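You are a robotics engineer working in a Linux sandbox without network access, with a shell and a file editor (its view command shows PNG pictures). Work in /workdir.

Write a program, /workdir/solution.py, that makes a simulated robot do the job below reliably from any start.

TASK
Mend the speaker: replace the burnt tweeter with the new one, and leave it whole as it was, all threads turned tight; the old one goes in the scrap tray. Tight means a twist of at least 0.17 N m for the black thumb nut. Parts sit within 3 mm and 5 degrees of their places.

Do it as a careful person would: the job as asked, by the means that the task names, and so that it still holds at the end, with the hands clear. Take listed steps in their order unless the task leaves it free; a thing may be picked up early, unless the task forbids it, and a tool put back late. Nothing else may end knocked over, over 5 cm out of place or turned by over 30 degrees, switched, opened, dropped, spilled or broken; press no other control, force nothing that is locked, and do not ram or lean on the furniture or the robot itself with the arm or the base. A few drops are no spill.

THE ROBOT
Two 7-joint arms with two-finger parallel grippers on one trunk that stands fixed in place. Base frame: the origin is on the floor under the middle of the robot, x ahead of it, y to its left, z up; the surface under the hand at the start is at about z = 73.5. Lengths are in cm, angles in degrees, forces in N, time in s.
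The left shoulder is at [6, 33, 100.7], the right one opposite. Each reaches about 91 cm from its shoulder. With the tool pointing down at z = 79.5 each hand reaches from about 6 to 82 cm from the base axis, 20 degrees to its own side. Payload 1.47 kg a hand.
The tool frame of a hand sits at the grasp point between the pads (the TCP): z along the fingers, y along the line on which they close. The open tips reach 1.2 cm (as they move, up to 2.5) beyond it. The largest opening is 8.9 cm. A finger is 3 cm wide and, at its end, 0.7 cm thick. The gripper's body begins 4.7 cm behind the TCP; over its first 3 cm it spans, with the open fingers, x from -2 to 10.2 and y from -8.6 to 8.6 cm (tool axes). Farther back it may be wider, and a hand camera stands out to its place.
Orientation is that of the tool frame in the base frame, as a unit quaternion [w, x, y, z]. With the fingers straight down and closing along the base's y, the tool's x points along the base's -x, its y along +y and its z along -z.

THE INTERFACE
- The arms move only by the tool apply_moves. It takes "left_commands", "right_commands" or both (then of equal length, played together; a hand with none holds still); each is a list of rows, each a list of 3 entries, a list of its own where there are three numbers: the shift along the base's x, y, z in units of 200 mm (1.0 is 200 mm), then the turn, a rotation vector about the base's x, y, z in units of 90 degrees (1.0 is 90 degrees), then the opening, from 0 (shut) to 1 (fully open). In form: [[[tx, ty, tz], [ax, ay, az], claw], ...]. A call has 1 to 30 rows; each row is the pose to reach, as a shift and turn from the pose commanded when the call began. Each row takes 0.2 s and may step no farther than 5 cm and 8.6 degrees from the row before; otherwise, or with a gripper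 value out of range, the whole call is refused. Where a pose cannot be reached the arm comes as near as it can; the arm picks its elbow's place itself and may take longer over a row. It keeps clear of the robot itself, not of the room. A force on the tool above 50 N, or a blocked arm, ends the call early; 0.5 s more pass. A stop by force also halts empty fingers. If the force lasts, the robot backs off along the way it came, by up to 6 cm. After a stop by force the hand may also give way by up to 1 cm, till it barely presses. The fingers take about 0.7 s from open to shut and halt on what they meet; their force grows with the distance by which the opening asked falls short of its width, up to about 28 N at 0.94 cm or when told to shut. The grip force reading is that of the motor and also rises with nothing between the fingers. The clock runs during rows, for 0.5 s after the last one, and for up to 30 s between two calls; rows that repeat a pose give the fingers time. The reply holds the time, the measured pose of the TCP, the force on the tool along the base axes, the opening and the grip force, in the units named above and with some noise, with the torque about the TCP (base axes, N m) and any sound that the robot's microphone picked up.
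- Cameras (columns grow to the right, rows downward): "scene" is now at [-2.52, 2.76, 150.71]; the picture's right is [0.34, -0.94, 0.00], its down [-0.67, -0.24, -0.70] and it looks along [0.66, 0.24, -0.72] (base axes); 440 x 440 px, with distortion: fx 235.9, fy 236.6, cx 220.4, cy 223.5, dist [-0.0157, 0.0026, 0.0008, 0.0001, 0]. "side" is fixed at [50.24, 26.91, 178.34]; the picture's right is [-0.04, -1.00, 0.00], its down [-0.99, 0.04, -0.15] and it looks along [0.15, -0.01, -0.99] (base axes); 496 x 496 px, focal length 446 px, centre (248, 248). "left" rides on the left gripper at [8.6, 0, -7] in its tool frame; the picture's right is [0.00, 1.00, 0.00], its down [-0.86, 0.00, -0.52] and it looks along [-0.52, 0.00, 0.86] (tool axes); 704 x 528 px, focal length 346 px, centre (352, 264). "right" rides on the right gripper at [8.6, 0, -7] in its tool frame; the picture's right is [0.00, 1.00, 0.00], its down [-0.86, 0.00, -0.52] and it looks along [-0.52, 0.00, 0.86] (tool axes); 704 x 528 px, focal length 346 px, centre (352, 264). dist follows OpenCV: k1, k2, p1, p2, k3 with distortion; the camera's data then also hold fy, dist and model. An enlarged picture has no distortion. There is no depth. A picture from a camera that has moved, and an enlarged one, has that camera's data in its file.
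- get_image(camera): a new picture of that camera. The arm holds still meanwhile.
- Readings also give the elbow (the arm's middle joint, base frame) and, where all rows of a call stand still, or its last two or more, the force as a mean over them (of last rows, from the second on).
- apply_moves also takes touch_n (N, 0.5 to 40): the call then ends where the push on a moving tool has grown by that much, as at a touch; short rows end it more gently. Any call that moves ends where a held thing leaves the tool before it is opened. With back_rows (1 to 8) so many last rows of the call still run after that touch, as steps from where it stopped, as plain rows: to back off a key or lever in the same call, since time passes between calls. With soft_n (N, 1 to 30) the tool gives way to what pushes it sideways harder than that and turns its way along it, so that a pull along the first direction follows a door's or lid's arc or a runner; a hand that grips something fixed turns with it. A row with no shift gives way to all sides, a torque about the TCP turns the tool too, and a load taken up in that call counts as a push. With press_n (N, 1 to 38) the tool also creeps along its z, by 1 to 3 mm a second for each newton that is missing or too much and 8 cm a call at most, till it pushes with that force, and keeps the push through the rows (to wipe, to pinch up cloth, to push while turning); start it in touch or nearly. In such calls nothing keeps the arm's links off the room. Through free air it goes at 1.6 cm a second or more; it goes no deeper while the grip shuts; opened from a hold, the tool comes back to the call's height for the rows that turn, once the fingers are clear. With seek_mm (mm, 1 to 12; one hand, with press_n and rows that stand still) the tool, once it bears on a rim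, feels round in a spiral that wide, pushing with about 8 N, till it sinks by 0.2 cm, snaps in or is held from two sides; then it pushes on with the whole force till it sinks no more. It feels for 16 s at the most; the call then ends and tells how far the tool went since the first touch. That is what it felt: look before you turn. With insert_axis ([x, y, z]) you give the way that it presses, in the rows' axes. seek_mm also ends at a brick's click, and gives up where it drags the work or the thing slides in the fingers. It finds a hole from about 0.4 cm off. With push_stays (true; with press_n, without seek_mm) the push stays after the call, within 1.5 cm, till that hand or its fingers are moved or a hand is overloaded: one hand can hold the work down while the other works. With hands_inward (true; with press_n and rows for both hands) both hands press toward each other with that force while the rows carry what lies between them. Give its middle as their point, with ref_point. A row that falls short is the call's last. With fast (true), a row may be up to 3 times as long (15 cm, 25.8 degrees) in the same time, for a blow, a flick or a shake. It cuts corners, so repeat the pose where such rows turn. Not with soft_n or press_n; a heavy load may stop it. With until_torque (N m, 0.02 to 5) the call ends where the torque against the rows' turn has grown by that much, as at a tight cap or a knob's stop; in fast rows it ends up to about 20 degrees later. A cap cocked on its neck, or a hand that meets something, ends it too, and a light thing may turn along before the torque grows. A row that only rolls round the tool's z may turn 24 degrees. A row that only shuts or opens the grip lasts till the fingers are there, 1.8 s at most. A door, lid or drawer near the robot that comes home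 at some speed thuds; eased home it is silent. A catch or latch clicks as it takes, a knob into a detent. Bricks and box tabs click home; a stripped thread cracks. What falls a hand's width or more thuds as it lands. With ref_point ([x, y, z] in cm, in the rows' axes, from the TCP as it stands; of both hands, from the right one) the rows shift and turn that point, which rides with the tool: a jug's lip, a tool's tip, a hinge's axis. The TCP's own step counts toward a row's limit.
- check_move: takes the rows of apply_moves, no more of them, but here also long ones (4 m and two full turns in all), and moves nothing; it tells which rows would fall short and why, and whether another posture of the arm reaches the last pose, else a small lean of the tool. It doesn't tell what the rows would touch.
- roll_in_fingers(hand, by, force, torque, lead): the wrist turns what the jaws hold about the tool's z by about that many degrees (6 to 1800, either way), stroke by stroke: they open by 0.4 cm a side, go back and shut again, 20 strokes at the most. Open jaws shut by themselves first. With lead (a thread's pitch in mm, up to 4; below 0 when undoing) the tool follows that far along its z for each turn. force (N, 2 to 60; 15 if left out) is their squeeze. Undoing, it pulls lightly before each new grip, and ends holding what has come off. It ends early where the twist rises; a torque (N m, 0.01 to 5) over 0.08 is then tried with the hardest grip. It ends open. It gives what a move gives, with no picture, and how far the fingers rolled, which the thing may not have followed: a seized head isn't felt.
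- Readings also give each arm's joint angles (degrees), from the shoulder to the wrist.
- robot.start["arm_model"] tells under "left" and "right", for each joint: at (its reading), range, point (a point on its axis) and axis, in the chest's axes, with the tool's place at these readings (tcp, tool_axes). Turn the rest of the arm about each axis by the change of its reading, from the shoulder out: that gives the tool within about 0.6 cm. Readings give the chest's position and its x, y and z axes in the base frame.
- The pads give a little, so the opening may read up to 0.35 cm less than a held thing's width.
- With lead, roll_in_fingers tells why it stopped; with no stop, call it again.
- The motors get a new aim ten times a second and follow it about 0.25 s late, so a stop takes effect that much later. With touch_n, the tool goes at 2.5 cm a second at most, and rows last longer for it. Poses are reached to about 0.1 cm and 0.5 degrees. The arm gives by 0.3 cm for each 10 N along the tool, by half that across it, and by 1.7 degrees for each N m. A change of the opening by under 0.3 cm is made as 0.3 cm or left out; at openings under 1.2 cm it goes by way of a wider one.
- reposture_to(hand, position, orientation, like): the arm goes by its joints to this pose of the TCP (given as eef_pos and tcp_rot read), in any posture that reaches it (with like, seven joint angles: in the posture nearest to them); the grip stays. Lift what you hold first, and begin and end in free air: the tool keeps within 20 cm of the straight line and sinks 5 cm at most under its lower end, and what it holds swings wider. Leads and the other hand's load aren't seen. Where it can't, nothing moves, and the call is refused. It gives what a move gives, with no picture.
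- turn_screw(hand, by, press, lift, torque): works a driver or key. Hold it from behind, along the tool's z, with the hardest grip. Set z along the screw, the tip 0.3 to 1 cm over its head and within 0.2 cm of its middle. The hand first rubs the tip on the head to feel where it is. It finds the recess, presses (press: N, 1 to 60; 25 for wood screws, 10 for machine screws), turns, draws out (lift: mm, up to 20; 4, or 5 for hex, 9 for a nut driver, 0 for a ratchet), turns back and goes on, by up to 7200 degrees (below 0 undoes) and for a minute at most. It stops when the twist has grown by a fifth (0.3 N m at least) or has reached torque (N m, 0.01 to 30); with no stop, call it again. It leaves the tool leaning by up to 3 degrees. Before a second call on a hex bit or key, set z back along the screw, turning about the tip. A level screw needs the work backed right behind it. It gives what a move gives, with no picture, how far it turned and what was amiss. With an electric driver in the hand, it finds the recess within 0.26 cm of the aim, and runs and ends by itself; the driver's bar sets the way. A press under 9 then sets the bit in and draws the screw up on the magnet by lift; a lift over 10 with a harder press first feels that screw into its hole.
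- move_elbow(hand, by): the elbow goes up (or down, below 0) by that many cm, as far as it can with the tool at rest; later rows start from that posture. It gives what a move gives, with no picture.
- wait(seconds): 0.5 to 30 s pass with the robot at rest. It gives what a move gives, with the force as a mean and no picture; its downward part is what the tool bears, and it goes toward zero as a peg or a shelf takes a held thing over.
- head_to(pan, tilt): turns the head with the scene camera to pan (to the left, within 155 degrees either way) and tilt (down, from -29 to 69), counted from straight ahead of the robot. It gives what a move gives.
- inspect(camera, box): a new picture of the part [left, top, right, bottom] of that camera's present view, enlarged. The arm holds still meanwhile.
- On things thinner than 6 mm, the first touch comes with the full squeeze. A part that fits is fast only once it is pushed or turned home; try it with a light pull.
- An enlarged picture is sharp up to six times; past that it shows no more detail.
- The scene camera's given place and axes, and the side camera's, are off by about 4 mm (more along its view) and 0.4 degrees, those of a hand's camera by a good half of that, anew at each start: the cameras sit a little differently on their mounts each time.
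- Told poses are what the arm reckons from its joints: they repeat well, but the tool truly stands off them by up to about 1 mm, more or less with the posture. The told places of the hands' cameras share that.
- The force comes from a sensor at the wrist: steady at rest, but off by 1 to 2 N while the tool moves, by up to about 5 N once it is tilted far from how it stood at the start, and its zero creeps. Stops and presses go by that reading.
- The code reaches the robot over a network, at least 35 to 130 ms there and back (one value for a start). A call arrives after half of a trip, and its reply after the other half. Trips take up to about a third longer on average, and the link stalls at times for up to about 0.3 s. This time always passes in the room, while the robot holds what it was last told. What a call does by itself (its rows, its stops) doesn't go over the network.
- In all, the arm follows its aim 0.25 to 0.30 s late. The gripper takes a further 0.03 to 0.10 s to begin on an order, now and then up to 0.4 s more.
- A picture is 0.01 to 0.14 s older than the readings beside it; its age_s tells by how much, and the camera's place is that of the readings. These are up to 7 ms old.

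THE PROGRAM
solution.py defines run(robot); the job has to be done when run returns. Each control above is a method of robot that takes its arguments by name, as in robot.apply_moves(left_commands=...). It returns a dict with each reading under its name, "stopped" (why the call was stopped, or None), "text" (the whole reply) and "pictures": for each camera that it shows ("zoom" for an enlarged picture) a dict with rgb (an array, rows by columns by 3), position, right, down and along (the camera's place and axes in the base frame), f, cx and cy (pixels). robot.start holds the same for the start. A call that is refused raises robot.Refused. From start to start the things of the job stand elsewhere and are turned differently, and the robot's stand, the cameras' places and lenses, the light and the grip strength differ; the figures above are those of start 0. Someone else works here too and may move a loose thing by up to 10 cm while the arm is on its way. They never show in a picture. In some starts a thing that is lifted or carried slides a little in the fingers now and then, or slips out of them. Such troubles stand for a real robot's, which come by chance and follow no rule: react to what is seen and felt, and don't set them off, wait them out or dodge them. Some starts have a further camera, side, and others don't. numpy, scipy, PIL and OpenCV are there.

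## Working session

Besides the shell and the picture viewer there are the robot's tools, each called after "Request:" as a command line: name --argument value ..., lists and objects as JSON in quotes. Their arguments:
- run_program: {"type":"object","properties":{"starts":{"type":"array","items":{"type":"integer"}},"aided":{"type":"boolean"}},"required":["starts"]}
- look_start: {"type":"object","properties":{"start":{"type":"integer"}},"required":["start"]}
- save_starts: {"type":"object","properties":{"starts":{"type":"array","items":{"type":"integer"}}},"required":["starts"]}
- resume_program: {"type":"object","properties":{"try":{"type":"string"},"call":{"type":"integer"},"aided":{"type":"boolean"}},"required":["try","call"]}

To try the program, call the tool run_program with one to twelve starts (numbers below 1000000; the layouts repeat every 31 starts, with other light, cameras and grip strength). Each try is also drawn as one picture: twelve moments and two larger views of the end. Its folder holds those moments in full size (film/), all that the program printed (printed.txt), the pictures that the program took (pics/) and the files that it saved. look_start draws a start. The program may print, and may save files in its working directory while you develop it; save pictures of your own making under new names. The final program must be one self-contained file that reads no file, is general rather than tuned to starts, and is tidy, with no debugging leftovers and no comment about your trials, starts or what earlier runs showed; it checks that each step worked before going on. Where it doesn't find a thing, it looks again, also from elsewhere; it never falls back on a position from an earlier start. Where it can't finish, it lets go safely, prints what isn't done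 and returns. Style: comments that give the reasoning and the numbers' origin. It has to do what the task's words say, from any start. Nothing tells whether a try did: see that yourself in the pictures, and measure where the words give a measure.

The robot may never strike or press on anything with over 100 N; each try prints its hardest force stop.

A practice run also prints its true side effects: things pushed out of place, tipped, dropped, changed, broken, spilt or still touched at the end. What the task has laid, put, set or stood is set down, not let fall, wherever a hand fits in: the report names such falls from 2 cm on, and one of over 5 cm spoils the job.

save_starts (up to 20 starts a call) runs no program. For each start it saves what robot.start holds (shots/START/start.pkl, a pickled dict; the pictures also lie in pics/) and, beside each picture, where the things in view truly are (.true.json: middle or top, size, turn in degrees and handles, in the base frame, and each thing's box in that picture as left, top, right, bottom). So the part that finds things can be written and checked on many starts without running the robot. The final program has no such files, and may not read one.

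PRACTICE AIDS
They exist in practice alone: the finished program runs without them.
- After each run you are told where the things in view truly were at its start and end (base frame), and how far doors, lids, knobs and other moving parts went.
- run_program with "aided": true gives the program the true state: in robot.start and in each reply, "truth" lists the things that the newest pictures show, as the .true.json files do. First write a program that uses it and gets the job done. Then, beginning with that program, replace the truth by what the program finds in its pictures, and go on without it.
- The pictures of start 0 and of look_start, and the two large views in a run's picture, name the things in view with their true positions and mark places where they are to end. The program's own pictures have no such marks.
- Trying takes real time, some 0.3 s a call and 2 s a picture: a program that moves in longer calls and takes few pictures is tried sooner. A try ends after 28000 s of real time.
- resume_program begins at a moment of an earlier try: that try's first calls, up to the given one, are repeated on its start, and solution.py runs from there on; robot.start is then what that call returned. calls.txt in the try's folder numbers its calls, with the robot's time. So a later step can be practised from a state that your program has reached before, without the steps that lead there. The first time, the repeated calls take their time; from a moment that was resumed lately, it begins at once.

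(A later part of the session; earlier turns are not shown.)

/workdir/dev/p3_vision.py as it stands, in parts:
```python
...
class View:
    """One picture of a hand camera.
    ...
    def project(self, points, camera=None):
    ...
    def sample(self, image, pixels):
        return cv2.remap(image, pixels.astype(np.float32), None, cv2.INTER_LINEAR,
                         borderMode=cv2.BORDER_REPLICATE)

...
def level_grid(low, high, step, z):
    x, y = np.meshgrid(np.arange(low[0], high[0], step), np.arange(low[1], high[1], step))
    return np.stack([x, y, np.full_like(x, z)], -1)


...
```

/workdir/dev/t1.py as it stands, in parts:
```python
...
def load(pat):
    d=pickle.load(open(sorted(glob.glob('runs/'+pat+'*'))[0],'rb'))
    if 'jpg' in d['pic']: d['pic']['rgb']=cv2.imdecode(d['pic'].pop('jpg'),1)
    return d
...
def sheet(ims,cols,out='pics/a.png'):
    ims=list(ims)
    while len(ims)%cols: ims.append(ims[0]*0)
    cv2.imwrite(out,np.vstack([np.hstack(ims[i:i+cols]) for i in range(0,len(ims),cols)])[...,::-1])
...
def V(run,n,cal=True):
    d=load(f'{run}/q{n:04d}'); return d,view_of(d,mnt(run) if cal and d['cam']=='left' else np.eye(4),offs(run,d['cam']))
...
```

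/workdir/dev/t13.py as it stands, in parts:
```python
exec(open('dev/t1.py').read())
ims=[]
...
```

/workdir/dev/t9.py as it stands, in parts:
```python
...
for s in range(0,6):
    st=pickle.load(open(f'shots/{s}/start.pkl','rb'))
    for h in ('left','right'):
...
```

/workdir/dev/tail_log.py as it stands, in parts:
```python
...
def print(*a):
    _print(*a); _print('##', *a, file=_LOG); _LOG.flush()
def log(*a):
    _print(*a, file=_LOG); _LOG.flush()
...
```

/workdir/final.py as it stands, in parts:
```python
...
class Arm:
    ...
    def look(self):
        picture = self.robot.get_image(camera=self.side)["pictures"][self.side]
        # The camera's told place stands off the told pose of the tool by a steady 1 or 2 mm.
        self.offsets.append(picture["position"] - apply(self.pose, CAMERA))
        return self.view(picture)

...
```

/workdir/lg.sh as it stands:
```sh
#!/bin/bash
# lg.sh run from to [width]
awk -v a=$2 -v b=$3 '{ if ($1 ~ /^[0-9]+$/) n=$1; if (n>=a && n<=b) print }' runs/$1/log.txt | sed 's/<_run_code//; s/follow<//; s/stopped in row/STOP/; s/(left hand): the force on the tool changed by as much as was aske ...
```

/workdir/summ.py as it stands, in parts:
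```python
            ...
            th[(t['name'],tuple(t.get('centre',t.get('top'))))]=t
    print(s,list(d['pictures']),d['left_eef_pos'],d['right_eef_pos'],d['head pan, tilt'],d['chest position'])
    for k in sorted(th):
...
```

```bash
cd /workdir && cat > la.sh <<'EOF'
#!/bin/bash
# la.sh run pattern lines
n=$(grep -n "$2" runs/$1/log.txt | head -1 | cut -d: -f1); n=$((n-${4:-0}))
tail -n +$n runs/$1/log.txt | sed 's/<_run_code//; s/follow<//; s/stopped in row/STOP/; s/(left hand): the force on the tool changed by as much as was asked.*/touch/; s/hardest press.*far: [0-9]*//; s/check_hold<check_hold/check_hold/' | cut -c1-${5:-220} | head -$3
EOF
chmod +x la.sh; ./la.sh 013_start22 "Done: put the burnt" 32; echo; ./la.sh 013_start11 "Trouble" 14 10; echo; ./la.sh 013_start19 "Trouble" 22 20; echo; ./la.sh 013_start30 "Trouble" 50 24
```

```text
## Done: put the burnt tweeter in the scrap tray.
180 t331.3 move<travel<make_way_for<approach l [66.06, 39.65, 86.86] f6.3 l0.9 F [0.7, 0.7, 0.1] T 0.0 w 6.36 g 0.1
181 t333.6 move<travel<make_way_for<approach l [43.97, 39.51, 105.88] f-0.0 l10.2 F [0.7, 0.4, -0.5] T 0.0 w 6.36 g 0.1
182 t334.7 set_claw<approach<pick_up<fit_new_tweeter r [43.96, -39.6, 105.99] f0.2 l10.0 F [-0.3, -0.1, -0.3] T 0.0 w 6.39 g 0.0
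183 t337.5 move<travel<approach<pick_up r [67.59, -12.37, 87.85] f14.9 l0.3 F [-0.4, -0.2, -0.2] T -0.02 w 6.39 g 0.1
184 get_image look<approach<pick_up<fit_new_tweeter
    see new tweeter 1.5 False [0.61, 0.59, 0.21, 0.19] TRUE [([67.4, -12.4, 75.1], 80.0, 0)]
    see new tweeter 13 False [0.6, 0.59, 0.29, 0.16] TRUE [([67.4, -12.4, 75.1], 80.0, 0)]
185 t340.6 move<travel<make_way_for<look_out r [43.94, -39.53, 106.04] f0.5 l10.0 F [-0.2, -0.3, -0.2] T 0.0 w 6.39 g 0.1
186 t344.0 move<travel<look_out<hunt l [62.91, -8.98, 93.92] f-36.6 l20.2 F [0.6, 0.3, -0.1] T -0.04 w 6.36 g 0.1
187 get_image look<look_out<hunt<approach<pick_up<fit_new_tweeter
    see speaker 1.5 False [0.53, 0.5, 0.16] TRUE [([62.0, 62.0, 74.2], -63.0, 0)]
    see speaker 13 False [0.53, 0.5, 0.34, 0.11] TRUE [([62.0, 62.0, 74.2], -63.0, 0)]
    see new tweeter 24.0 True [ 67.47 -12.41  75.3 ] 0.0 [0.97, 0.97, 0.34, 0.23] TRUE [([67.4, -12.4, 75.1], 80.0, 0)]
188 t348.7 move<travel<make_way_for<approach l [43.97, 39.64, 105.95] f-0.1 l10.1 F [1.1, 0.1, -0.3] T -0.01 w 6.36 g 0.1
189 t349.5 set_claw<approach<pick_up<fit_new_tweeter r [43.97, -39.53, 106.01] f0.5 l9.9 F [-0.3, -0.1, -0.1] T -0.01 w 6.39 g 0.0
190 t352.2 move<travel<approach<pick_up r [67.48, -12.34, 87.81] f14.9 l0.2 F [0.0, 0.1, 0.0] T -0.01 w 6.39 g 0.2
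191 get_image look<approach<pick_up<fit_new_tweeter
    see new tweeter 1.5 False [0.52, 0.52, 0.28, 0.2] TRUE [([67.4, -12.4, 75.1], 80.0, 0)]
    see new tweeter 13 False [0.52, 0.52, 0.27, 0.19] TRUE [([67.4, -12.4, 75.1], 80.0, 0)]
192 t355.3 move<travel<make_way_for<look_out r [43.97, -39.6, 105.95] f0.3 l10.1 F [-0.3, -0.1, -0.2] T -0.01 w 6.39 g 0.1
193 t358.7 move<travel<look_out<hunt l [62.95, -9.1, 93.98] f-36.5 l20.0 F [0.6, 0.4, -0.1] T -0.04 w 6.36 g 0.2
194 get_image look<look_out<hunt<approach<pick_up<fit_new_tweeter
    see speaker 1.5 False [0.5, 0.48, 0.18] TRUE [([62.0, 62.0, 74.2], -63.0, 0)]
    see speaker 13 False [0.5, 0.48, 0.24, 0.17] TRUE [([62.0, 62.0, 74.2], -63.0, 0)]
    see new tweeter 24.0 True [ 67.47 -12.38  75.3 ] 0.0 [0.94, 0.93, 0.28, 0.27] TRUE [([67.4, -12.4, 75.1], 80.0, 0)]
195 t363.4 move<travel<make_way_for<approach l [44.01, 39.67, 105.99] f0.0 l10.0 F [0.5, -0.3, 0.2] T 0.01 w 6.36 g 0.1
196 t364.3 set_claw<approach<pick_up<fit_new_tweeter r [43.93, -39.65, 105.97] f0.3 l10.1 F [-0.1, -0.1, -0.1] T -0.01 w 6.39 g 0.1
197 t367.0 move<travel<approach<pick_up r [67.45, -12.33, 87.85] f14.9 l0.2 F [-0.3, -0.2, -0.3] T 0.0 w 6.39 g 0.0
198 get_image look<approach<pick_up<fit_new_tweeter
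    see new tweeter 1.5 False [0.57, 0.55, 0.26, 0.19] TRUE [([67.4, -12.4, 75.1], 80.0, 0)]
    see new tweeter 13 False [0.57, 0.54, 0.25, 0.2] TRUE [([67.4, -12.4, 75.1], 80.0, 0)]

223 get_image look<approach<pick_up<fit_plate
    see face plate 1.5 True [63.99 65.51 73.5 ] 29.2 [0.97, 0.97, 0.45, 0.42] TRUE [([64.0, 65.5, 74.2], -61.0, 0)]
224 t416.2 move<close_on<pick_up<fit_plate l [63.99, 65.46, 78.91] f29.3 l0.0 F [-0.3, 0.0, 0.3] T 0.0 w 7.59 g 0.1
225 t418.3 close_on<pick_up<fit_plate l [63.98, 65.5, 75.92] f29.3 l0.0 F [-0.3, 0.0, 0.2] T -0.01 w 7.59 g 0.0
226 t420.2 set_claw<close_on<pick_up<fit_plate l [63.98, 65.52, 75.93] f29.4 l0.0 F [-1.0, -0.3, 2.0] T -0.04 w 5.59 g 27.7
227 t422.3 pick_up<fit_plate l [64.02, 65.48, 78.57] f29.3 l0.0 F [-0.2, 0.1, -1.5] T 0.0 w 5.59 g 28.1
228 t423.8 move<travel<line_up<fit_plate l [63.99, 65.54, 87.32] f29.4 l0.0 F [-0.4, -0.3, -1.6] T -0.01 w 5.59 g 27.7
229 t427.7 move<travel<line_up<fit_plate l [66.92, 23.32, 86.99] f44.0 l0.4 F [-0.2, -0.1, -1.5] T -0.01 w 5.59 g 27.8
230 get_image look<check_hold<line_up<fit_plate
    held [0.   0.02 2.43] [ 0. -0. -1.] [0.16, 0.25, 0.23, 0.17, 0.25, 0.23, 0.3, 0.16, 0.22, 0.24, 0.19, 0.19, 0.26, 0.22, 0.19]
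## Trouble: the face plate can't be made out in the fingers.
231 t430.4 move<rise<back_off l [66.91, 23.38, 90.99] f44.0 l0.4 F [-0.2, -0.1, -1.7] T 0.0 w 5.59 g 27.5
232 t431.7 move<travel<line_up<fit_plate l [66.92, 23.48, 87.04] f44.0 l0.3 F [-0.3, -0.1, -1.5] T 0.0 w 5.59 g 27.7
233 get_image look<check_hold<line_up<fit_plate

290 t534.1 roll<roll<tighten<screw_on l [69.17, 15.58, 85.14] f5.8 l0.3 F [-0.1, 0.8, -0.3] T 0.13 w 2.37 g 27.8
    nuts [([54.7, 31.1, 74.2], 45.0), ([69.4, 15.7, 83.1], 57.0)]
291 t535.4 roll<roll<tighten<screw_on l [69.19, 15.6, 85.14] f-1.9 l0.4 F [-0.5, 1.2, 0.1] T 0.21 w 2.39 g 27.8
    nuts [([54.7, 31.1, 74.2], 45.0), ([69.4, 15.7, 83.1], 52.0)]
292 t536.6 roll<roll<tighten<screw_on l [69.17, 15.63, 85.12] f-10.3 l0.3 F [-1.0, 2.2, 0.1] T 0.11 w 2.39 g 27.4
    nuts [([54.7, 31.1, 74.2], 45.0), ([69.4, 15.7, 83.1], 52.0)]
293 t537.9 roll<roll<tighten<screw_on l [69.19, 15.64, 85.12] f-18.4 l0.3 F [-0.5, 3.8, -0.3] T 0.03 w 2.37 g 27.8
    nuts [([54.7, 31.1, 74.2], 45.0), ([69.4, 15.7, 83.1], 52.0)]
294 t539.2 roll<roll<tighten<screw_on l [69.25, 15.63, 85.13] f-26.0 l0.0 F [0.7, 3.1, 0.1] T 0.18 w 2.32 g 28.1
    nuts [([54.7, 31.1, 74.2], 45.0), ([69.4, 15.7, 83.1], 51.0)]
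295 t540.5 roll<roll<tighten<screw_on l [69.27, 15.63, 85.12] f-34.2 l0.3 F [-0.7, 4.2, 0.6] T 0.22 w 2.37 g 27.9
    nuts [([54.7, 31.1, 74.2], 45.0), ([69.4, 15.7, 83.1], 47.0)]
296 t541.8 roll<roll<tighten<screw_on l [69.26, 15.65, 85.13] f-42.2 l0.5 F [1.1, 3.9, -0.2] T 0.18 w 2.39 g 27.8
    nuts [([54.7, 31.1, 74.2], 45.0), ([69.4, 15.7, 83.1], 47.0)]
297 t542.9 set_claw<tighten<screw_on l [69.2, 15.51, 85.14] f-42.5 l0.2 F [0.1, 0.5, 0.1] T -0.01 w 3.88 g 0.0
## twists [0.05 0.12 0.15 0.23 0.13 0.05 0.2  0.24 0.2 ]
298 t544.0 move<check_down<screw_on l [69.26, 15.65, 89.12] f-42.5 l0.2 F [-0.1, 0.5, -0.1] T -0.01 w 3.88 g 0.0
299 get_image look<check_down<screw_on
    see speaker 1.5 True [64.86 15.15 81.  ] 5.5 [0.95, 0.95, 0.8, 0.8] TRUE [([64.9, 15.3, 81.7], -85.0, 0)]
    see far nut 1.5 False [0.52, 0.52, 0.41, 0.37] TRUE [([54.7, 31.1, 74.2], 45.0, 0), ([69.4, 15.7, 83.1], 47.0, 0)]
## Trouble: the far nut isn't down on the face plate.
300 t545.3 set_claw<screw_on l [69.27, 15.66, 89.09] f-42.5 l0.2 F [-0.1, 0.7, -0.1] T -0.01 w 3.88 g 0.0

288 t530.8 move<travel<approach<pick_up l [66.5, 51.04, 87.22] f14.9 l0.3 F [0.2, -0.1, 0.2] T 0.0 w 3.96 g 0.1
289 t531.8 move<travel<approach<pick_up l [66.55, 50.98, 86.33] f14.9 l0.3 F [0.1, 0.1, 0.0] T 0.01 w 3.96 g 0.1
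290 get_image look<approach<pick_up<start_nut<screw_on
    see near nut 1.5 True [66.58 51.06 73.5 ] 0.0 [0.89, 0.89, 0.89, 0.54] TRUE [([66.5, 51.1, 74.2], 47.0, 0), ([75.5, 22.2, 83.1], 39.0, 0)]
291 t533.3 move<travel<approach<pick_up l [66.59, 51.0, 79.71] f14.9 l0.3 F [0.3, 0.0, 0.0] T 0.0 w 3.96 g 0.0
292 get_image look<approach<pick_up<start_nut<screw_on
    see near nut 1.5 True [66.54 51.05 73.5 ] 0.0 [0.91, 0.91, 0.49, 0.4] TRUE [([66.5, 51.1, 74.2], 47.0, 0), ([75.5, 22.2, 83.1], 39.0, 0)]
293 t534.8 move<close_on<pick_up<start_nut l [66.57, 51.01, 79.28] f15.4 l0.3 F [0.2, -0.1, 0.0] T 0.0 w 3.96 g 0.0
294 t537.1 close_on<pick_up<start_nut<screw_on l [66.56, 51.02, 76.28] f15.4 l0.3 F [0.1, -0.3, 0.3] T 0.01 w 3.96 g 0.1
295 t538.1 set_claw<close_on<pick_up<start_nut<screw_on l [66.56, 51.05, 76.29] f15.2 l0.1 F [0.0, -0.2, 0.1] T 0.01 w 2.4 g 27.8
296 t540.2 pick_up<start_nut<screw_on l [66.58, 51.05, 78.83] f15.2 l0.1 F [0.1, 0.2, 0.0] T 0.0 w 2.4 g 27.5
297 t541.7 move<travel<line_up<start_nut l [66.55, 51.05, 87.59] f15.2 l0.2 F [-0.2, 0.2, -0.1] T 0.0 w 2.4 g 27.7
298 t544.6 move<travel<line_up<start_nut l [66.74, 23.62, 87.6] f36.4 l0.4 F [0.0, -0.2, 0.0] T 0.0 w 2.4 g 28.6
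299 get_image look<check_hold<line_up<start_nut<screw_on
300 inspect look_closely<check_hold<line_up<start_nut<screw_on
    held [-0.05  0.02  2.73] [ 0.   -0.03 -1.  ] [0.87, 0.87, 0.28]
    see speaker 1.5 True [71.17 22.89 81.  ] -8.7 [0.97, 0.97, 0.7, 0.7] TRUE [([71.2, 22.9, 81.7], -99.0, 0)]
301 t546.1 move<lower<start_nut<screw_on l [66.85, 23.53, 87.61] f36.3 l1.8 F [-0.1, 0.0, -0.1] T 0.0 w 2.4 g 27.8
302 t547.6 lower<start_nut<screw_on l [66.79, 23.52, 86.46] f36.3 l1.8 F [0.0, 0.0, 0.1] T 0.01 w 2.4 g 27.8
303 t549.7 lower<start_nut<screw_on l [66.71, 23.58, 85.76] f36.3 l1.9 F [0.2, 0.2, 0.3] T -0.02 w 2.4 g 27.9 STOP 8 touch
304 t552.0 start_nut<screw_on l [66.67, 23.55, 85.75] f-13.7 l1.8 F [-3.4, 0.4, 1.3] T 0.03 w 2.4 g 28.0
305 t554.2 start_nut<screw_on l [66.61, 23.55, 85.73] f-63.8 l1.8 F [-6.3, 0.5, 3.2] T 0.03 w 2.4 g 27.7
306 t556.4 start_nut<screw_on l [66.59, 23.6, 85.71] f-113.7 l1.7 F [-7.3, 1.2, 4.0] T 0.04 w 2.4 g 28.4
307 t557.6 is_on_thread<start_nut<screw_on l [66.59, 23.6, 85.71] f-113.7 l1.6 F [-4.6, 0.4, -0.5] T 0.04 w 2.4 g 27.9
## Trouble: the near nut didn't take the thread.
308 t559.3 move<rise<back_off l [66.87, 23.55, 90.11] f-113.8 l2.4 F [0.1, -0.4, 0.4] T 0.0 w 0.0 g 23.0 STOP 6 (left hand): the held thing left the tool; the commanded pose is now the measured one
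## Trouble: the near nut slipped out of the fingers.
309 t560.5 set_claw<back_off l [66.85, 23.54, 90.09] f-113.8 l2.3 F [0.2, 0.1, 0.2] T -0.01 w 3.87 g 0.0
310 t561.4 set_claw<approach<pick_up<start_nut<screw_on l [66.85, 23.53, 90.09] f-113.8 l2.3 F [0.1, 0.0, 0.1] T 0.0 w 3.87 g 0.0
311 t565.0 move<travel<approach<pick_up l [66.86, 23.5, 100.19] f-8.7 l0.6 F [0.1, -0.1, 0.1] T 0.0 w 3.87 g 0.0
312 get_image look<approach<pick_up<start_nut<screw_on
    see speaker 1.5 True [70.37 22.8  81.  ] -5.8 [0.99, 0.99, 0.99, 0.53] TRUE [([70.3, 22.8, 81.7], -95.0, 0)]
    see near nut 1.5 True [65.63 23.3  82.4 ] 0.0 [0.88, 0.87, 0.58] TRUE [([65.8, 23.3, 83.7], -79.0, 0), ([74.8, 22.4, 83.1], 45.0, 0)]
313 t567.0 move<travel<approach<pick_up l [65.58, 23.39, 88.55] f-0.3 l0.2 F [0.0, -0.1, -0.1] T -0.01 w 3.87 g 0.1
314 get_image look<approach<pick_up<start_nut<screw_on
    see speaker 1.5 True [70.36 22.81 81.  ] -5.7 [0.94, 0.93, 0.85, 0.85] TRUE [([70.3, 22.8, 81.7], -95.0, 0)]
    see near nut 1.5 False [0.59, 0.57, 0.42, 0.41] TRUE [([65.8, 23.3, 83.7], -79.0, 0), ([74.8, 22.4, 83.1], 45.0, 0)]
    see near nut 13 False [0.65, 0.64, 0.6, 0.57] TRUE [([65.8, 23.3, 83.7], -79.0, 0), ([74.8, 22.4, 83.1], 45.0, 0)]
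315 t569.8 move<travel<look_out<hunt l [60.03, 24.27, 93.97] f-9.3 l20.0 F [0.0, -0.8, 0.5] T 0.04 w 3.87 g 0.0
316 get_image look<look_out<hunt<approach<pick_up<start_nut
    see speaker 1.5 True [70.32 22.81 81.  ] -5.7 [0.99, 0.99, 0.98, 0.98] TRUE [([70.3, 22.8, 81.7], -95.0, 0)]
    see near nut 24.0 True [65.86 23.27 82.4 ] 0.0 [0.86, 0.66, 0.66, 0.58] TRUE [([65.8, 23.3, 83.7], -79.0, 0), ([74.8, 22.4, 83.1], 45.0, 0)]
317 t572.2 set_claw<approach<pick_up<start_nut<screw_on l [60.03, 24.26, 93.97] f-9.3 l20.0 F [-0.2, -0.8, 0.4] T 0.05 w 3.87 g 0.1
318 t573.8 move<travel<approach<pick_up l [65.88, 23.24, 95.15] f0.2 l0.2 F [0.0, 0.2, 0.4] T 0.0 w 3.87 g 0.0
319 get_image look<approach<pick_up<start_nut<screw_on
    see speaker 1.5 True [70.36 22.79 81.  ] -5.8 [0.99, 0.99, 0.99, 0.99] TRUE [([70.3, 22.8, 81.7], -95.0, 0)]
    see near nut 1.5 True [65.56 23.24 82.4 ] 0.0 [0.89, 0.89, 0.58, 0.57] TRUE [([65.8, 23.3, 83.7], -79.0, 0), ([74.8, 22.4, 83.1], 45.0, 0)]
320 t575.5 move<travel<approach<pick_up l [65.56, 23.25, 88.58] f0.2 l0.2 F [0.1, 0.1, 0.0] T 0.0 w 3.87 g 0.1
321 get_image look<approach<pick_up<start_nut<screw_on
    see speaker 1.5 True [70.36 22.81 81.  ] -5.7 [0.94, 0.94, 0.91, 0.9] TRUE [([70.3, 22.8, 81.7], -95.0, 0)]
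```

View /workdir/runs/013_start8/film.png

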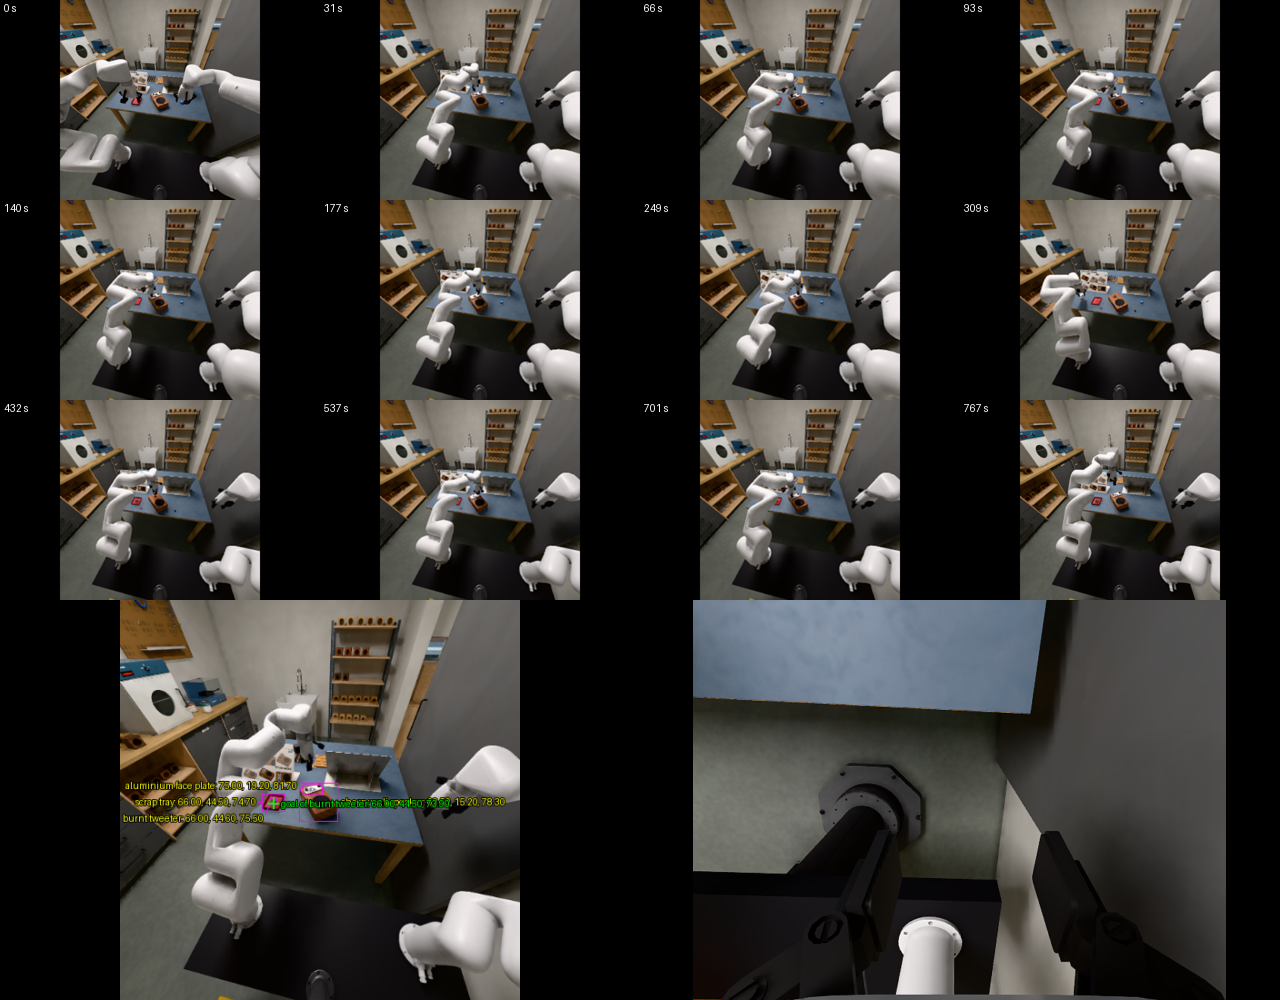

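```bash
cd /workdir && cat > dev/t14.py <<'EOF'
exec(open('dev/t1.py').read())
for n in (4,187,189,197,203,209):
    d=load(f'013_start8/q{n:04d}'); l=d['last']; print(n,l['right_eef_pos'],l['right_elbow'],l['right_joint angles'],'|',l['left_eef_pos'],l['left_elbow'],l['left_joint angles'])
ims=[]
for s in (0,8,19,22,25,11,3,5):
    st=pickle.load(open(f'shots/{s}/start.pkl','rb'))
    v=View(st['pictures']['scene'],(0,0,0),np.eye(4))
    g=level_grid((-20,-110),(140,130),0.6,73.5); im=v.sample(v.rgb,v.project(g)).astype(np.uint8); im=np.ascontiguousarray(im.transpose(1,0,2)[::-1,::-1])
    for y in (-70,-60,-50,-40,0,60,70,80,90): c=int((130-y)/0.6); cv2.line(im,(c,0),(c,30),(255,255,0)); cv2.line(im,(c,100),(c,160),(255,255,0)); cv2.putText(im,str(y),(c-8,40+10*(y//10%2)),0,0.3,(255,255,0))
    cv2.putText(im,str(s),(5,250),0,0.6,(0,255,0))
    ims.append(im); print(s,st['right_eef_pos'],st['right_elbow'],st['left_eef_pos'],st['left_elbow'],st['head pan, tilt'] if 'head pan, tilt' in st else '')
sheet(ims,4)
EOF
python dev/t14.py
```

```text
4 [44.0, -39.57, 105.97] [1.5, -20.8, 127.49] [-56.5, -33.7, 35.1, 128.4, 24.0, 71.9, -30.5] | [60.36, 21.18, 116.06] [11.5, 31.81, 129.92] [15.4, 0.7, -3.1, 91.0, -0.1, 68.4, 0.1]
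187 [73.55, -14.63, 87.77] [33.81, -30.11, 110.91] [-1.3, 62.2, 42.5, 45.3, -37.2, 82.2, 12.8] | [44.01, 39.56, 105.93] [-2.29, 32.79, 129.29] [-4.5, -26.3, -5.3, 129.5, -0.4, 66.9, -9.1]
189 [74.0, -15.11, 81.43] [34.5, -30.89, 109.09] [-2.6, 65.7, 40.5, 49.6, -37.9, 74.8, 13.3] | [44.01, 39.56, 105.93] [-2.29, 32.79, 129.29] [-4.5, -26.3, -5.3, 129.5, -0.4, 66.9, -9.1]
197 [54.51, -11.93, 86.89] [23.51, -37.6, 124.3] [-29.4, 31.4, 60.1, 109.9, -31.9, 57.6, 21.8] | [44.01, 39.56, 105.93] [-2.29, 32.79, 129.29] [-4.5, -26.4, -5.3, 129.5, -0.4, 66.9, -9.1]
203 [54.45, -11.58, 82.95] [24.7, -37.61, 123.4] [-26.8, 33.9, 55.9, 113.0, -35.9, 50.7, 24.6] | [44.01, 39.56, 105.93] [-2.29, 32.79, 129.29] [-4.5, -26.3, -5.3, 129.5, -0.4, 66.9, -9.1]
209 [44.82, -36.92, 104.2] [-0.09, -48.3, 125.51] [-125.1, 40.0, 133.7, 129.3, -31.9, 73.3, 18.8] | [54.66, -11.93, 87.89] [25.91, 18.9, 117.79] [31.5, 45.1, 17.9, 67.8, -13.1, 69.3, -40.9]
0 [49.75, 4.99, 102.95] [18.01, -23.5, 126.31] [49.69, 43.12, 109.16] [8.4, 32.79, 130.4] [19.7, 45.7]
8 [45.31, -9.66, 104.58] [8.6, -31.51, 130.3] [36.17, 28.83, 108.23] [5.5, 55.11, 120.6] [9.3, 46.0]
19 [45.04, -10.62, 102.23] [8.1, -31.7, 130.4] [46.55, 32.19, 105.51] [5.79, 44.58, 128.11] [3.3, 45.6]
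22 [38.8, -5.29, 106.72] [6.0, -32.58, 130.49] [47.62, 43.78, 100.79] [9.78, 24.3, 128.88] [13.8, 40.4]
25 [37.72, -10.57, 109.97] [4.0, -36.41, 130.18] [39.68, 23.81, 105.59] [7.3, 51.0, 124.41] [10.7, 44.6]
11 [46.25, -1.22, 108.12] [13.32, -28.1, 129.11] [46.7, 40.16, 105.92] [6.5, 25.79, 129.59] [15.5, 47.4]
3 [37.86, -10.02, 107.78] [4.21, -36.3, 130.19] [42.3, 35.54, 104.06] [2.79, 50.71, 124.41] [13.6, 51.1]
5 [45.96, -5.48, 101.39] [10.99, -29.63, 129.89] [38.31, 25.98, 111.4] [-0.02, 42.7, 128.19] [2.2, 38.0]
```

View /workdir/pics/a.png

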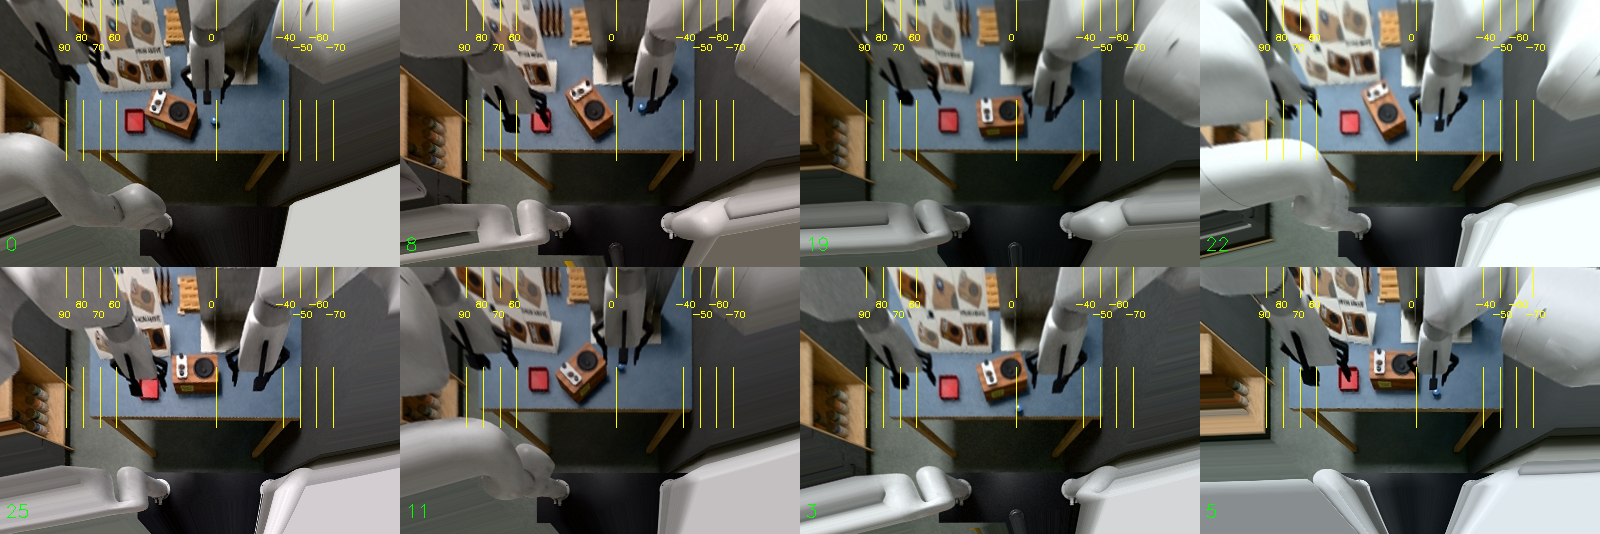

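```bash
cd /workdir && cat > dev/t15.py <<'EOF'
exec(open('dev/t1.py').read())
ims=[]
for run,n in (('013_start11',223),('013_start11',230),('013_start11',233),('013_start19',299),('013_start30',314),('013_start22',184)):
    d,v=V(run,n); ims.append(v.rgb.astype(np.uint8)); print([(t['name'],t.get('centre'),t.get('yaw'),t.get('tilt')) for t in d['truth']])
sheet(ims,3)
EOF
python dev/t15.py; ./lg.sh 013_start19 283 330 | grep -v "get_image\|see" | cut -c1-150; ./la.sh 013_start2 "twists" 30 29 150
```

```text
[('cherry wall speaker', [71.6, 18.5, 78.3], -46.0, 0), ('new tweeter', [66.9, 23.4, 80.8], -63.0, 0), ('aluminium face plate', [64.0, 65.5, 74.2], -61.0, 0), ('black thumb nut', [62.0, 0.5, 74.2], 47.0, 0), ('black thumb nut', [67.5, 56.0, 74.2], 95.0, 0), ('burnt tweeter', [70.9, 44.6, 75.5], -35.0, 0), ('scrap', None, -90.0, None), ('scrap tray', [71.0, 44.5, 74.7], -90.0, 0), ('leaflet', [99.7, 53.5, 86.8], -98.0, 0)]
[('cherry wall speaker', [71.6, 18.5, 78.3], -46.0, 0), ('new tweeter', [66.9, 23.4, 80.8], -63.0, 0), ('aluminium face plate', [66.9, 23.3, 84.6], -46.0, 0), ('black thumb nut', [62.0, 0.5, 74.2], 47.0, 0), ('black thumb nut', [67.5, 56.0, 74.2], 95.0, 0), ('burnt tweeter', [70.9, 44.6, 75.5], -35.0, 0), ('scrap', None, -90.0, None), ('scrap tray', [71.0, 44.5, 74.7], -90.0, 0), ('leaflet', [99.7, 53.5, 86.8], -98.0, 0)]
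[('cherry wall speaker', [71.6, 18.5, 78.3], -46.0, 0), ('new tweeter', [66.9, 23.4, 80.8], -63.0, 0), ('aluminium face plate', [66.9, 23.4, 84.6], -46.0, 0), ('black thumb nut', [62.0, 0.5, 74.2], 47.0, 0), ('black thumb nut', [67.5, 56.0, 74.2], 95.0, 0), ('burnt tweeter', [70.9, 44.6, 75.5], -35.0, 0), ('scrap', None, -90.0, None), ('scrap tray', [71.0, 44.5, 74.7], -90.0, 0), ('leaflet', [99.7, 53.5, 86.8], -98.0, 0)]
[('cherry wall speaker', [65.5, 8.5, 78.3], -85.0, 0), ('new tweeter', [64.9, 15.2, 80.8], -33.0, 0), ('aluminium face plate', [64.9, 15.3, 81.7], -85.0, 0), ('black thumb nut', [54.7, 31.1, 74.2], 45.0, 0), ('black thumb nut', [69.4, 15.7, 83.1], 47.0, 0), ('burnt tweeter', [66.0, 39.4, 75.5], -63.0, 0), ('scrap', None, -90.0, None), ('scrap tray', [66.0, 39.5, 74.7], -90.0, 0), ('leaflet', [95.6, 47.2, 86.8], -98.0, 0), ('leaflet', [98.6, -12.0, 86.8], 90.0, 0)]
[('cherry wall speaker', [69.6, 16.1, 78.3], -96.0, 0), ('new tweeter', [70.3, 22.8, 80.8], 95.0, 0), ('aluminium face plate', [70.3, 22.8, 81.7], -95.0, 0), ('black thumb nut', [65.8, 23.3, 83.7], -79.0, 0), ('black thumb nut', [74.8, 22.4, 83.1], 45.0, 0), ('burnt tweeter', [66.2, 39.5, 75.5], -77.0, 0), ('scrap', None, -90.0, None), ('scrap tray', [66.0, 39.5, 74.7], -90.0, 0), ('leaflet', [98.6, 39.5, 86.8], -83.0, 0)]
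[('cherry wall speaker', [66.6, 19.1, 78.3], -148.0, 0), ('new tweeter', [67.4, -12.4, 75.1], 80.0, 0), ('aluminium face plate', [62.0, 62.0, 74.2], -63.0, 0), ('black thumb nut', [69.1, 51.5, 74.2], 120.0, 0), ('black thumb nut', [61.5, -2.5, 74.2], -48.0, 0), ('burnt tweeter', [66.0, 39.6, 75.5], -126.0, 0), ('scrap', None, -90.0, None), ('leaflet', [98.6, -12.0, 86.8], 90.0, 0), ('scrap tray', [66.0, 39.5, 74.7], -90.0, 0)]
283 t524.0 roll<roll<screw_on l [69.37, 15.58, 85.16] f104.9 l0.2 F [0.0, 0.7, 0.0] T -0.01 w 3.88 g 0.0
284 t525.0 move<travel<screw_on l [69.37, 15.57, 85.17] f104.7 l0.2 F [-0.2, 0.7, -0.1] T -0.01 w 3.88 g 0.0
285 t527.2 roll<roll<screw_on l [69.37, 15.62, 85.18] f5.6 l0.4 F [2.5, 0.5, -0.3] T -0.01 w 2.32 g 28.2 STOP 7 (left hand): the torque grew by the am
    nuts [([54.7, 31.1, 74.2], 45.0), ([69.4, 15.7, 83.1], 81.0)]
286 t528.5 set_claw<tighten<screw_on l [69.26, 15.6, 85.18] f5.6 l0.4 F [0.2, 0.5, -0.2] T -0.01 w 3.96 g 0.2
287 t530.1 move<tighten<screw_on l [69.19, 15.49, 85.2] f29.5 l0.2 F [-0.2, 0.5, -0.3] T -0.02 w 3.96 g 0.0
288 t531.5 roll<roll<tighten<screw_on l [69.18, 15.53, 85.17] f21.7 l0.3 F [-0.6, 1.4, -0.2] T 0.03 w 2.37 g 27.7
    nuts [([54.7, 31.1, 74.2], 45.0), ([69.4, 15.7, 83.1], 73.0)]
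289 t532.8 roll<roll<tighten<screw_on l [69.18, 15.56, 85.14] f13.7 l0.3 F [-0.2, 1.2, 0.0] T 0.1 w 2.37 g 27.5
    nuts [([54.7, 31.1, 74.2], 45.0), ([69.4, 15.7, 83.1], 65.0)]
290 t534.1 roll<roll<tighten<screw_on l [69.17, 15.58, 85.14] f5.8 l0.3 F [-0.1, 0.8, -0.3] T 0.13 w 2.37 g 27.8
    nuts [([54.7, 31.1, 74.2], 45.0), ([69.4, 15.7, 83.1], 57.0)]
291 t535.4 roll<roll<tighten<screw_on l [69.19, 15.6, 85.14] f-1.9 l0.4 F [-0.5, 1.2, 0.1] T 0.21 w 2.39 g 27.8
    nuts [([54.7, 31.1, 74.2], 45.0), ([69.4, 15.7, 83.1], 52.0)]
292 t536.6 roll<roll<tighten<screw_on l [69.17, 15.63, 85.12] f-10.3 l0.3 F [-1.0, 2.2, 0.1] T 0.11 w 2.39 g 27.4
    nuts [([54.7, 31.1, 74.2], 45.0), ([69.4, 15.7, 83.1], 52.0)]
293 t537.9 roll<roll<tighten<screw_on l [69.19, 15.64, 85.12] f-18.4 l0.3 F [-0.5, 3.8, -0.3] T 0.03 w 2.37 g 27.8
    nuts [([54.7, 31.1, 74.2], 45.0), ([69.4, 15.7, 83.1], 52.0)]
294 t539.2 roll<roll<tighten<screw_on l [69.25, 15.63, 85.13] f-26.0 l0.0 F [0.7, 3.1, 0.1] T 0.18 w 2.32 g 28.1
    nuts [([54.7, 31.1, 74.2], 45.0), ([69.4, 15.7, 83.1], 51.0)]
295 t540.5 roll<roll<tighten<screw_on l [69.27, 15.63, 85.12] f-34.2 l0.3 F [-0.7, 4.2, 0.6] T 0.22 w 2.37 g 27.9
    nuts [([54.7, 31.1, 74.2], 45.0), ([69.4, 15.7, 83.1], 47.0)]
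296 t541.8 roll<roll<tighten<screw_on l [69.26, 15.65, 85.13] f-42.2 l0.5 F [1.1, 3.9, -0.2] T 0.18 w 2.39 g 27.8
    nuts [([54.7, 31.1, 74.2], 45.0), ([69.4, 15.7, 83.1], 47.0)]
297 t542.9 set_claw<tighten<screw_on l [69.2, 15.51, 85.14] f-42.5 l0.2 F [0.1, 0.5, 0.1] T -0.01 w 3.88 g 0.0
## twists [0.05 0.12 0.15 0.23 0.13 0.05 0.2  0.24 0.2 ]
298 t544.0 move<check_down<screw_on l [69.26, 15.65, 89.12] f-42.5 l0.2 F [-0.1, 0.5, -0.1] T -0.01 w 3.88 g 0.0
## Trouble: the far nut isn't down on the face plate.
300 t545.3 set_claw<screw_on l [69.27, 15.66, 89.09] f-42.5 l0.2 F [-0.1, 0.7, -0.1] T -0.01 w 3.88 g 0.0
301 t547.6 roll<roll<screw_on l [69.36, 15.6, 89.13] f104.5 l0.1 F [0.2, 0.6, -0.3] T -0.01 w 3.88 g 0.1
302 t548.8 move<travel<screw_on l [69.36, 15.6, 85.2] f104.4 l0.1 F [-0.1, 0.5, -0.1] T -0.01 w 3.88 g 0.0
303 t550.2 roll<roll<screw_on l [69.32, 15.65, 85.17] f103.6 l0.1 F [-1.6, 1.0, 0.0] T -0.18 w 2.32 g 28.0 STOP 3 (left hand): the torque grew by the 
    nuts [([54.7, 31.1, 74.2], 45.0), ([69.4, 15.7, 83.1], 57.0)]
304 t551.3 set_claw<tighten<screw_on l [69.33, 15.64, 85.18] f103.8 l0.1 F [0.1, 0.7, 0.1] T -0.01 w 3.96 g 0.1
305 t554.1 move<tighten<screw_on l [69.31, 15.53, 85.13] f29.9 l0.1 F [0.0, 0.6, 0.0] T -0.01 w 3.96 g 0.0
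306 t555.5 roll<roll<tighten<screw_on l [69.39, 15.62, 85.14] f21.9 l0.2 F [0.2, 2.8, -0.4] T 0.09 w 2.39 g 27.6
    nuts [([54.7, 31.1, 74.2], 45.0), ([69.4, 15.7, 83.1], 57.0)]
307 t556.8 roll<roll<tighten<screw_on l [69.36, 15.61, 85.13] f13.9 l0.3 F [-0.4, 3.1, 0.2] T 0.09 w 2.32 g 27.5
    nuts [([54.7, 31.1, 74.2], 45.0), ([69.4, 15.7, 83.1], 57.0)]
308 t558.3 roll<roll<tighten<screw_on l [69.3, 15.61, 85.13] f6.3 l0.3 F [-3.2, 4.1, 0.8] T 0.16 w 2.32 g 27.8
    nuts [([54.7, 31.1, 74.2], 45.0), ([69.4, 15.7, 83.1], 53.0)]
309 t559.6 roll<roll<tighten<screw_on l [69.35, 15.62, 85.13] f-1.6 l0.3 F [-0.7, 4.0, -0.2] T 0.27 w 2.37 g 28.0
    nuts [([54.7, 31.1, 74.2], 45.0), ([69.4, 15.7, 83.1], 48.0)]
310 t560.9 roll<roll<tighten<screw_on l [69.34, 15.62, 85.13] f-9.5 l0.3 F [-0.7, 3.1, 0.1] T 0.11 w 2.39 g 27.7
    nuts [([54.7, 31.1, 74.2], 45.0), ([69.4, 15.7, 83.1], 47.0)]
311 t562.1 roll<roll<tighten<screw_on l [69.36, 15.59, 85.12] f-17.8 l0.3 F [-0.3, 3.3, 0.1] T 0.12 w 2.39 g 28.0
    nuts [([54.7, 31.1, 74.2], 45.0), ([69.4, 15.7, 83.1], 47.0)]
312 t563.4 roll<roll<tighten<screw_on l [69.44, 15.58, 85.1] f-26.0 l0.1 F [-0.1, 2.8, 0.0] T 0.13 w 2.32 g 27.6
    nuts [([54.7, 31.1, 74.2], 45.0), ([69.4, 15.7, 83.1], 47.0)]
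313 t564.7 roll<roll<tighten<screw_on l [69.4, 15.58, 85.1] f-33.7 l0.2 F [1.1, 2.2, 0.0] T 0.25 w 2.37 g 28.5
    nuts [([54.7, 31.1, 74.2], 45.0), ([69.4, 15.7, 83.1], 46.0)]
314 t566.0 roll<roll<tighten<screw_on l [69.43, 15.56, 85.1] f-41.8 l0.2 F [-0.4, 1.5, 0.5] T 0.11 w 2.39 g 27.8
    nuts [([54.7, 31.1, 74.2], 45.0), ([69.4, 15.7, 83.1], 46.0)]
315 t567.0 set_claw<tighten<screw_on l [69.43, 15.55, 85.1] f-42.5 l0.3 F [0.1, 0.7, -0.4] T -0.01 w 3.88 g 0.0
## twists [0.1  0.1  0.17 0.28 0.12 0.13 0.14 0.26 0.12]
316 t568.5 move<check_down<screw_on l [69.36, 15.6, 89.15] f-42.5 l0.3 F [0.3, 0.7, 0.0] T -0.01 w 3.88 g 0.1
## Trouble: the far nut isn't down on the face plate.
318 t569.6 set_claw<screw_on l [69.36, 15.61, 89.13] f-42.5 l0.3 F [0.0, 0.7, -0.2] T -0.01 w 3.88 g 0.1
319 t572.0 roll<roll<screw_on l [69.42, 15.55, 89.25] f105.0 l0.4 F [-0.1, 0.8, 0.2] T 0.0 w 3.88 g 0.0
320 t573.2 move<travel<screw_on l [69.39, 15.59, 85.19] f104.7 l0.2 F [0.1, 0.7, -0.1] T 0.0 w 3.88 g 0.0
321 t574.6 roll<roll<screw_on l [69.37, 15.57, 85.21] f102.9 l0.2 F [-1.0, 0.8, 0.2] T -0.19 w 2.32 g 28.2 STOP 3 (left hand): the torque grew by the 
    nuts [([54.7, 31.1, 74.2], 45.0), ([69.4, 15.7, 83.1], 56.0)]
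322 t575.7 set_claw<tighten<screw_on l [69.37, 15.57, 85.22] f103.1 l0.2 F [0.1, 0.8, -0.1] T -0.01 w 3.96 g 0.0
323 t578.5 move<tighten<screw_on l [69.29, 15.59, 85.18] f29.5 l0.1 F [0.0, 0.4, -0.1] T -0.01 w 3.96 g 0.0
324 t579.9 roll<roll<tighten<screw_on l [69.29, 15.59, 85.19] f22.0 l0.0 F [0.1, 0.9, 0.3] T 0.1 w 2.39 g 27.8
    nuts [([54.7, 31.1, 74.2], 45.0), ([69.4, 15.7, 83.1], 56.0)]
325 t581.2 roll<roll<tighten<screw_on l [69.3, 15.6, 85.19] f13.9 l0.0 F [0.1, 0.3, 0.0] T 0.08 w 2.37 g 28.0
    nuts [([54.7, 31.1, 74.2], 45.0), ([69.4, 15.7, 83.1], 55.0)]
326 t582.5 roll<roll<tighten<screw_on l [69.3, 15.6, 85.19] f6.5 l0.0 F [1.4, 0.6, -0.2] T 0.16 w 2.32 g 27.9
    nuts [([54.7, 31.1, 74.2], 45.0), ([69.4, 15.7, 83.1], 53.0)]
327 t583.7 roll<roll<tighten<screw_on l [69.31, 15.6, 85.19] f-1.7 l0.2 F [0.1, 0.0, 0.0] T 0.18 w 2.37 g 27.8
    nuts [([54.7, 31.1, 74.2], 45.0), ([69.4, 15.7, 83.1], 48.0)]
328 t585.0 roll<roll<tighten<screw_on l [69.31, 15.61, 85.19] f-9.8 l0.2 F [-0.3, 1.2, 0.1] T 0.22 w 2.39 g 28.0
    nuts [([54.7, 31.1, 74.2], 45.0), ([69.4, 15.7, 83.1], 47.0)]
329 t586.3 roll<roll<tighten<screw_on l [69.32, 15.61, 85.19] f-17.9 l0.2 F [0.3, 0.9, -0.1] T 0.09 w 2.39 g 28.4
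    nuts [([54.7, 31.1, 74.2], 45.0), ([69.4, 15.7, 83.1], 47.0)]
330 t587.6 roll<roll<tighten<screw_on l [69.32, 15.61, 85.19] f-26.1 l0.2 F [0.8, 0.2, -0.1] T 0.02 w 2.32 g 27.9
    nuts [([54.7, 31.1, 74.2], 45.0), ([69.4, 15.7, 83.1], 47.0)]
270 t487.9 roll<roll<screw_on l [73.47, 30.6, 85.31] f-122.3 l0.2 F [-1.4, 2.7, 0.2] T -0.03 w 2.31 g 28.5
271 t491.1 roll<roll<screw_on l [73.45, 30.55, 85.3] f118.0 l0.4 F [-0.2, 0.2, -0.1] T -0.01 w 3.94 g 0.1
272 t492.1 move<travel<screw_on l [73.45, 30.55, 85.31] f117.7 l0.4 F [-0.1, 0.1, 0.0] T -0.01 w 3.94 g 0.0
273 t495.4 roll<roll<screw_on l [73.46, 30.58, 85.26] f-122.2 l0.1 F [0.4, 0.7, 2.3] T -0.03 w 2.31 g 27.9
274 t498.8 roll<roll<screw_on l [73.43, 30.53, 85.18] f118.2 l0.1 F [-0.4, 0.1, -0.3] T -0.01 w 3.94 g 0.2
275 t499.8 move<travel<screw_on l [73.43, 30.53, 85.21] f117.9 l0.1 F [-0.2, 0.2, -0.3] T -0.01 w 3.94 g 0.2
276 t502.1 roll<roll<screw_on l [73.41, 30.57, 85.2] f25.2 l0.3 F [-0.2, 1.1, -0.1] T -0.06 w 2.31 g 28.1 STOP 7 (left hand): the torque grew by the a
    nuts [([61.5, 55.1, 74.2], 97.0), ([73.4, 30.7, 83.1], 101.0)]
277 t503.1 set_claw<tighten<screw_on l [73.41, 30.57, 85.21] f25.2 l0.3 F [-0.2, 0.2, -0.1] T -0.01 w 3.94 g 0.0
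278 t504.5 move<tighten<screw_on l [73.44, 30.55, 85.16] f42.9 l0.3 F [-0.3, 0.2, -0.4] T -0.01 w 3.94 g 0.0
279 t506.1 roll<roll<tighten<screw_on l [73.42, 30.56, 85.15] f35.4 l0.2 F [-1.6, 0.8, 0.0] T 0.1 w 2.41 g 28.4
    nuts [([61.5, 55.1, 74.2], 97.0), ([73.4, 30.7, 83.1], 94.0)]
280 t507.4 roll<roll<tighten<screw_on l [73.44, 30.57, 85.15] f27.3 l0.3 F [1.5, -0.3, 0.0] T 0.04 w 2.41 g 28.1
    nuts [([61.5, 55.1, 74.2], 97.0), ([73.4, 30.7, 83.1], 91.0)]
281 t508.7 roll<roll<tighten<screw_on l [73.41, 30.56, 85.15] f19.2 l0.4 F [-1.5, 0.9, 0.6] T 0.02 w 2.35 g 27.8
    nuts [([61.5, 55.1, 74.2], 97.0), ([73.4, 30.7, 83.1], 91.0)]
282 t510.0 roll<roll<tighten<screw_on l [73.43, 30.57, 85.15] f11.6 l0.3 F [-0.6, 0.0, 0.3] T 0.14 w 2.31 g 27.1
    nuts [([61.5, 55.1, 74.2], 97.0), ([73.4, 30.7, 83.1], 88.0)]
283 t511.3 roll<roll<tighten<screw_on l [73.43, 30.57, 85.15] f3.7 l0.3 F [0.2, 0.7, -0.2] T 0.3 w 2.35 g 27.9
    nuts [([61.5, 55.1, 74.2], 97.0), ([73.4, 30.7, 83.1], 82.0)]
284 t512.5 roll<roll<tighten<screw_on l [73.44, 30.58, 85.15] f-4.5 l0.3 F [0.2, -0.1, 0.0] T 0.12 w 2.35 g 27.7
    nuts [([61.5, 55.1, 74.2], 97.0), ([73.4, 30.7, 83.1], 79.0)]
285 t514.0 roll<roll<tighten<screw_on l [73.44, 30.58, 85.15] f-12.6 l0.3 F [-0.2, 0.5, -0.1] T 0.18 w 2.41 g 27.7
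    nuts [([61.5, 55.1, 74.2], 97.0), ([73.4, 30.7, 83.1], 79.0)]
286 t515.3 roll<roll<tighten<screw_on l [73.45, 30.58, 85.15] f-20.7 l0.3 F [0.0, 0.6, 0.0] T 0.09 w 2.35 g 27.7
    nuts [([61.5, 55.1, 74.2], 97.0), ([73.4, 30.7, 83.1], 78.0)]
287 t516.5 roll<roll<tighten<screw_on l [73.46, 30.58, 85.15] f-28.8 l0.2 F [-0.6, 0.5, 0.3] T 0.25 w 2.31 g 27.5
    nuts [([61.5, 55.1, 74.2], 97.0), ([73.4, 30.7, 83.1], 78.0)]
288 t517.6 set_claw<tighten<screw_on l [73.46, 30.58, 85.15] f-28.8 l0.1 F [-0.2, 0.2, -0.2] T 0.0 w 3.94 g 0.0
## twists [0.11 0.05 0.03 0.15 0.31 0.13 0.19 0.1  0.26]
```

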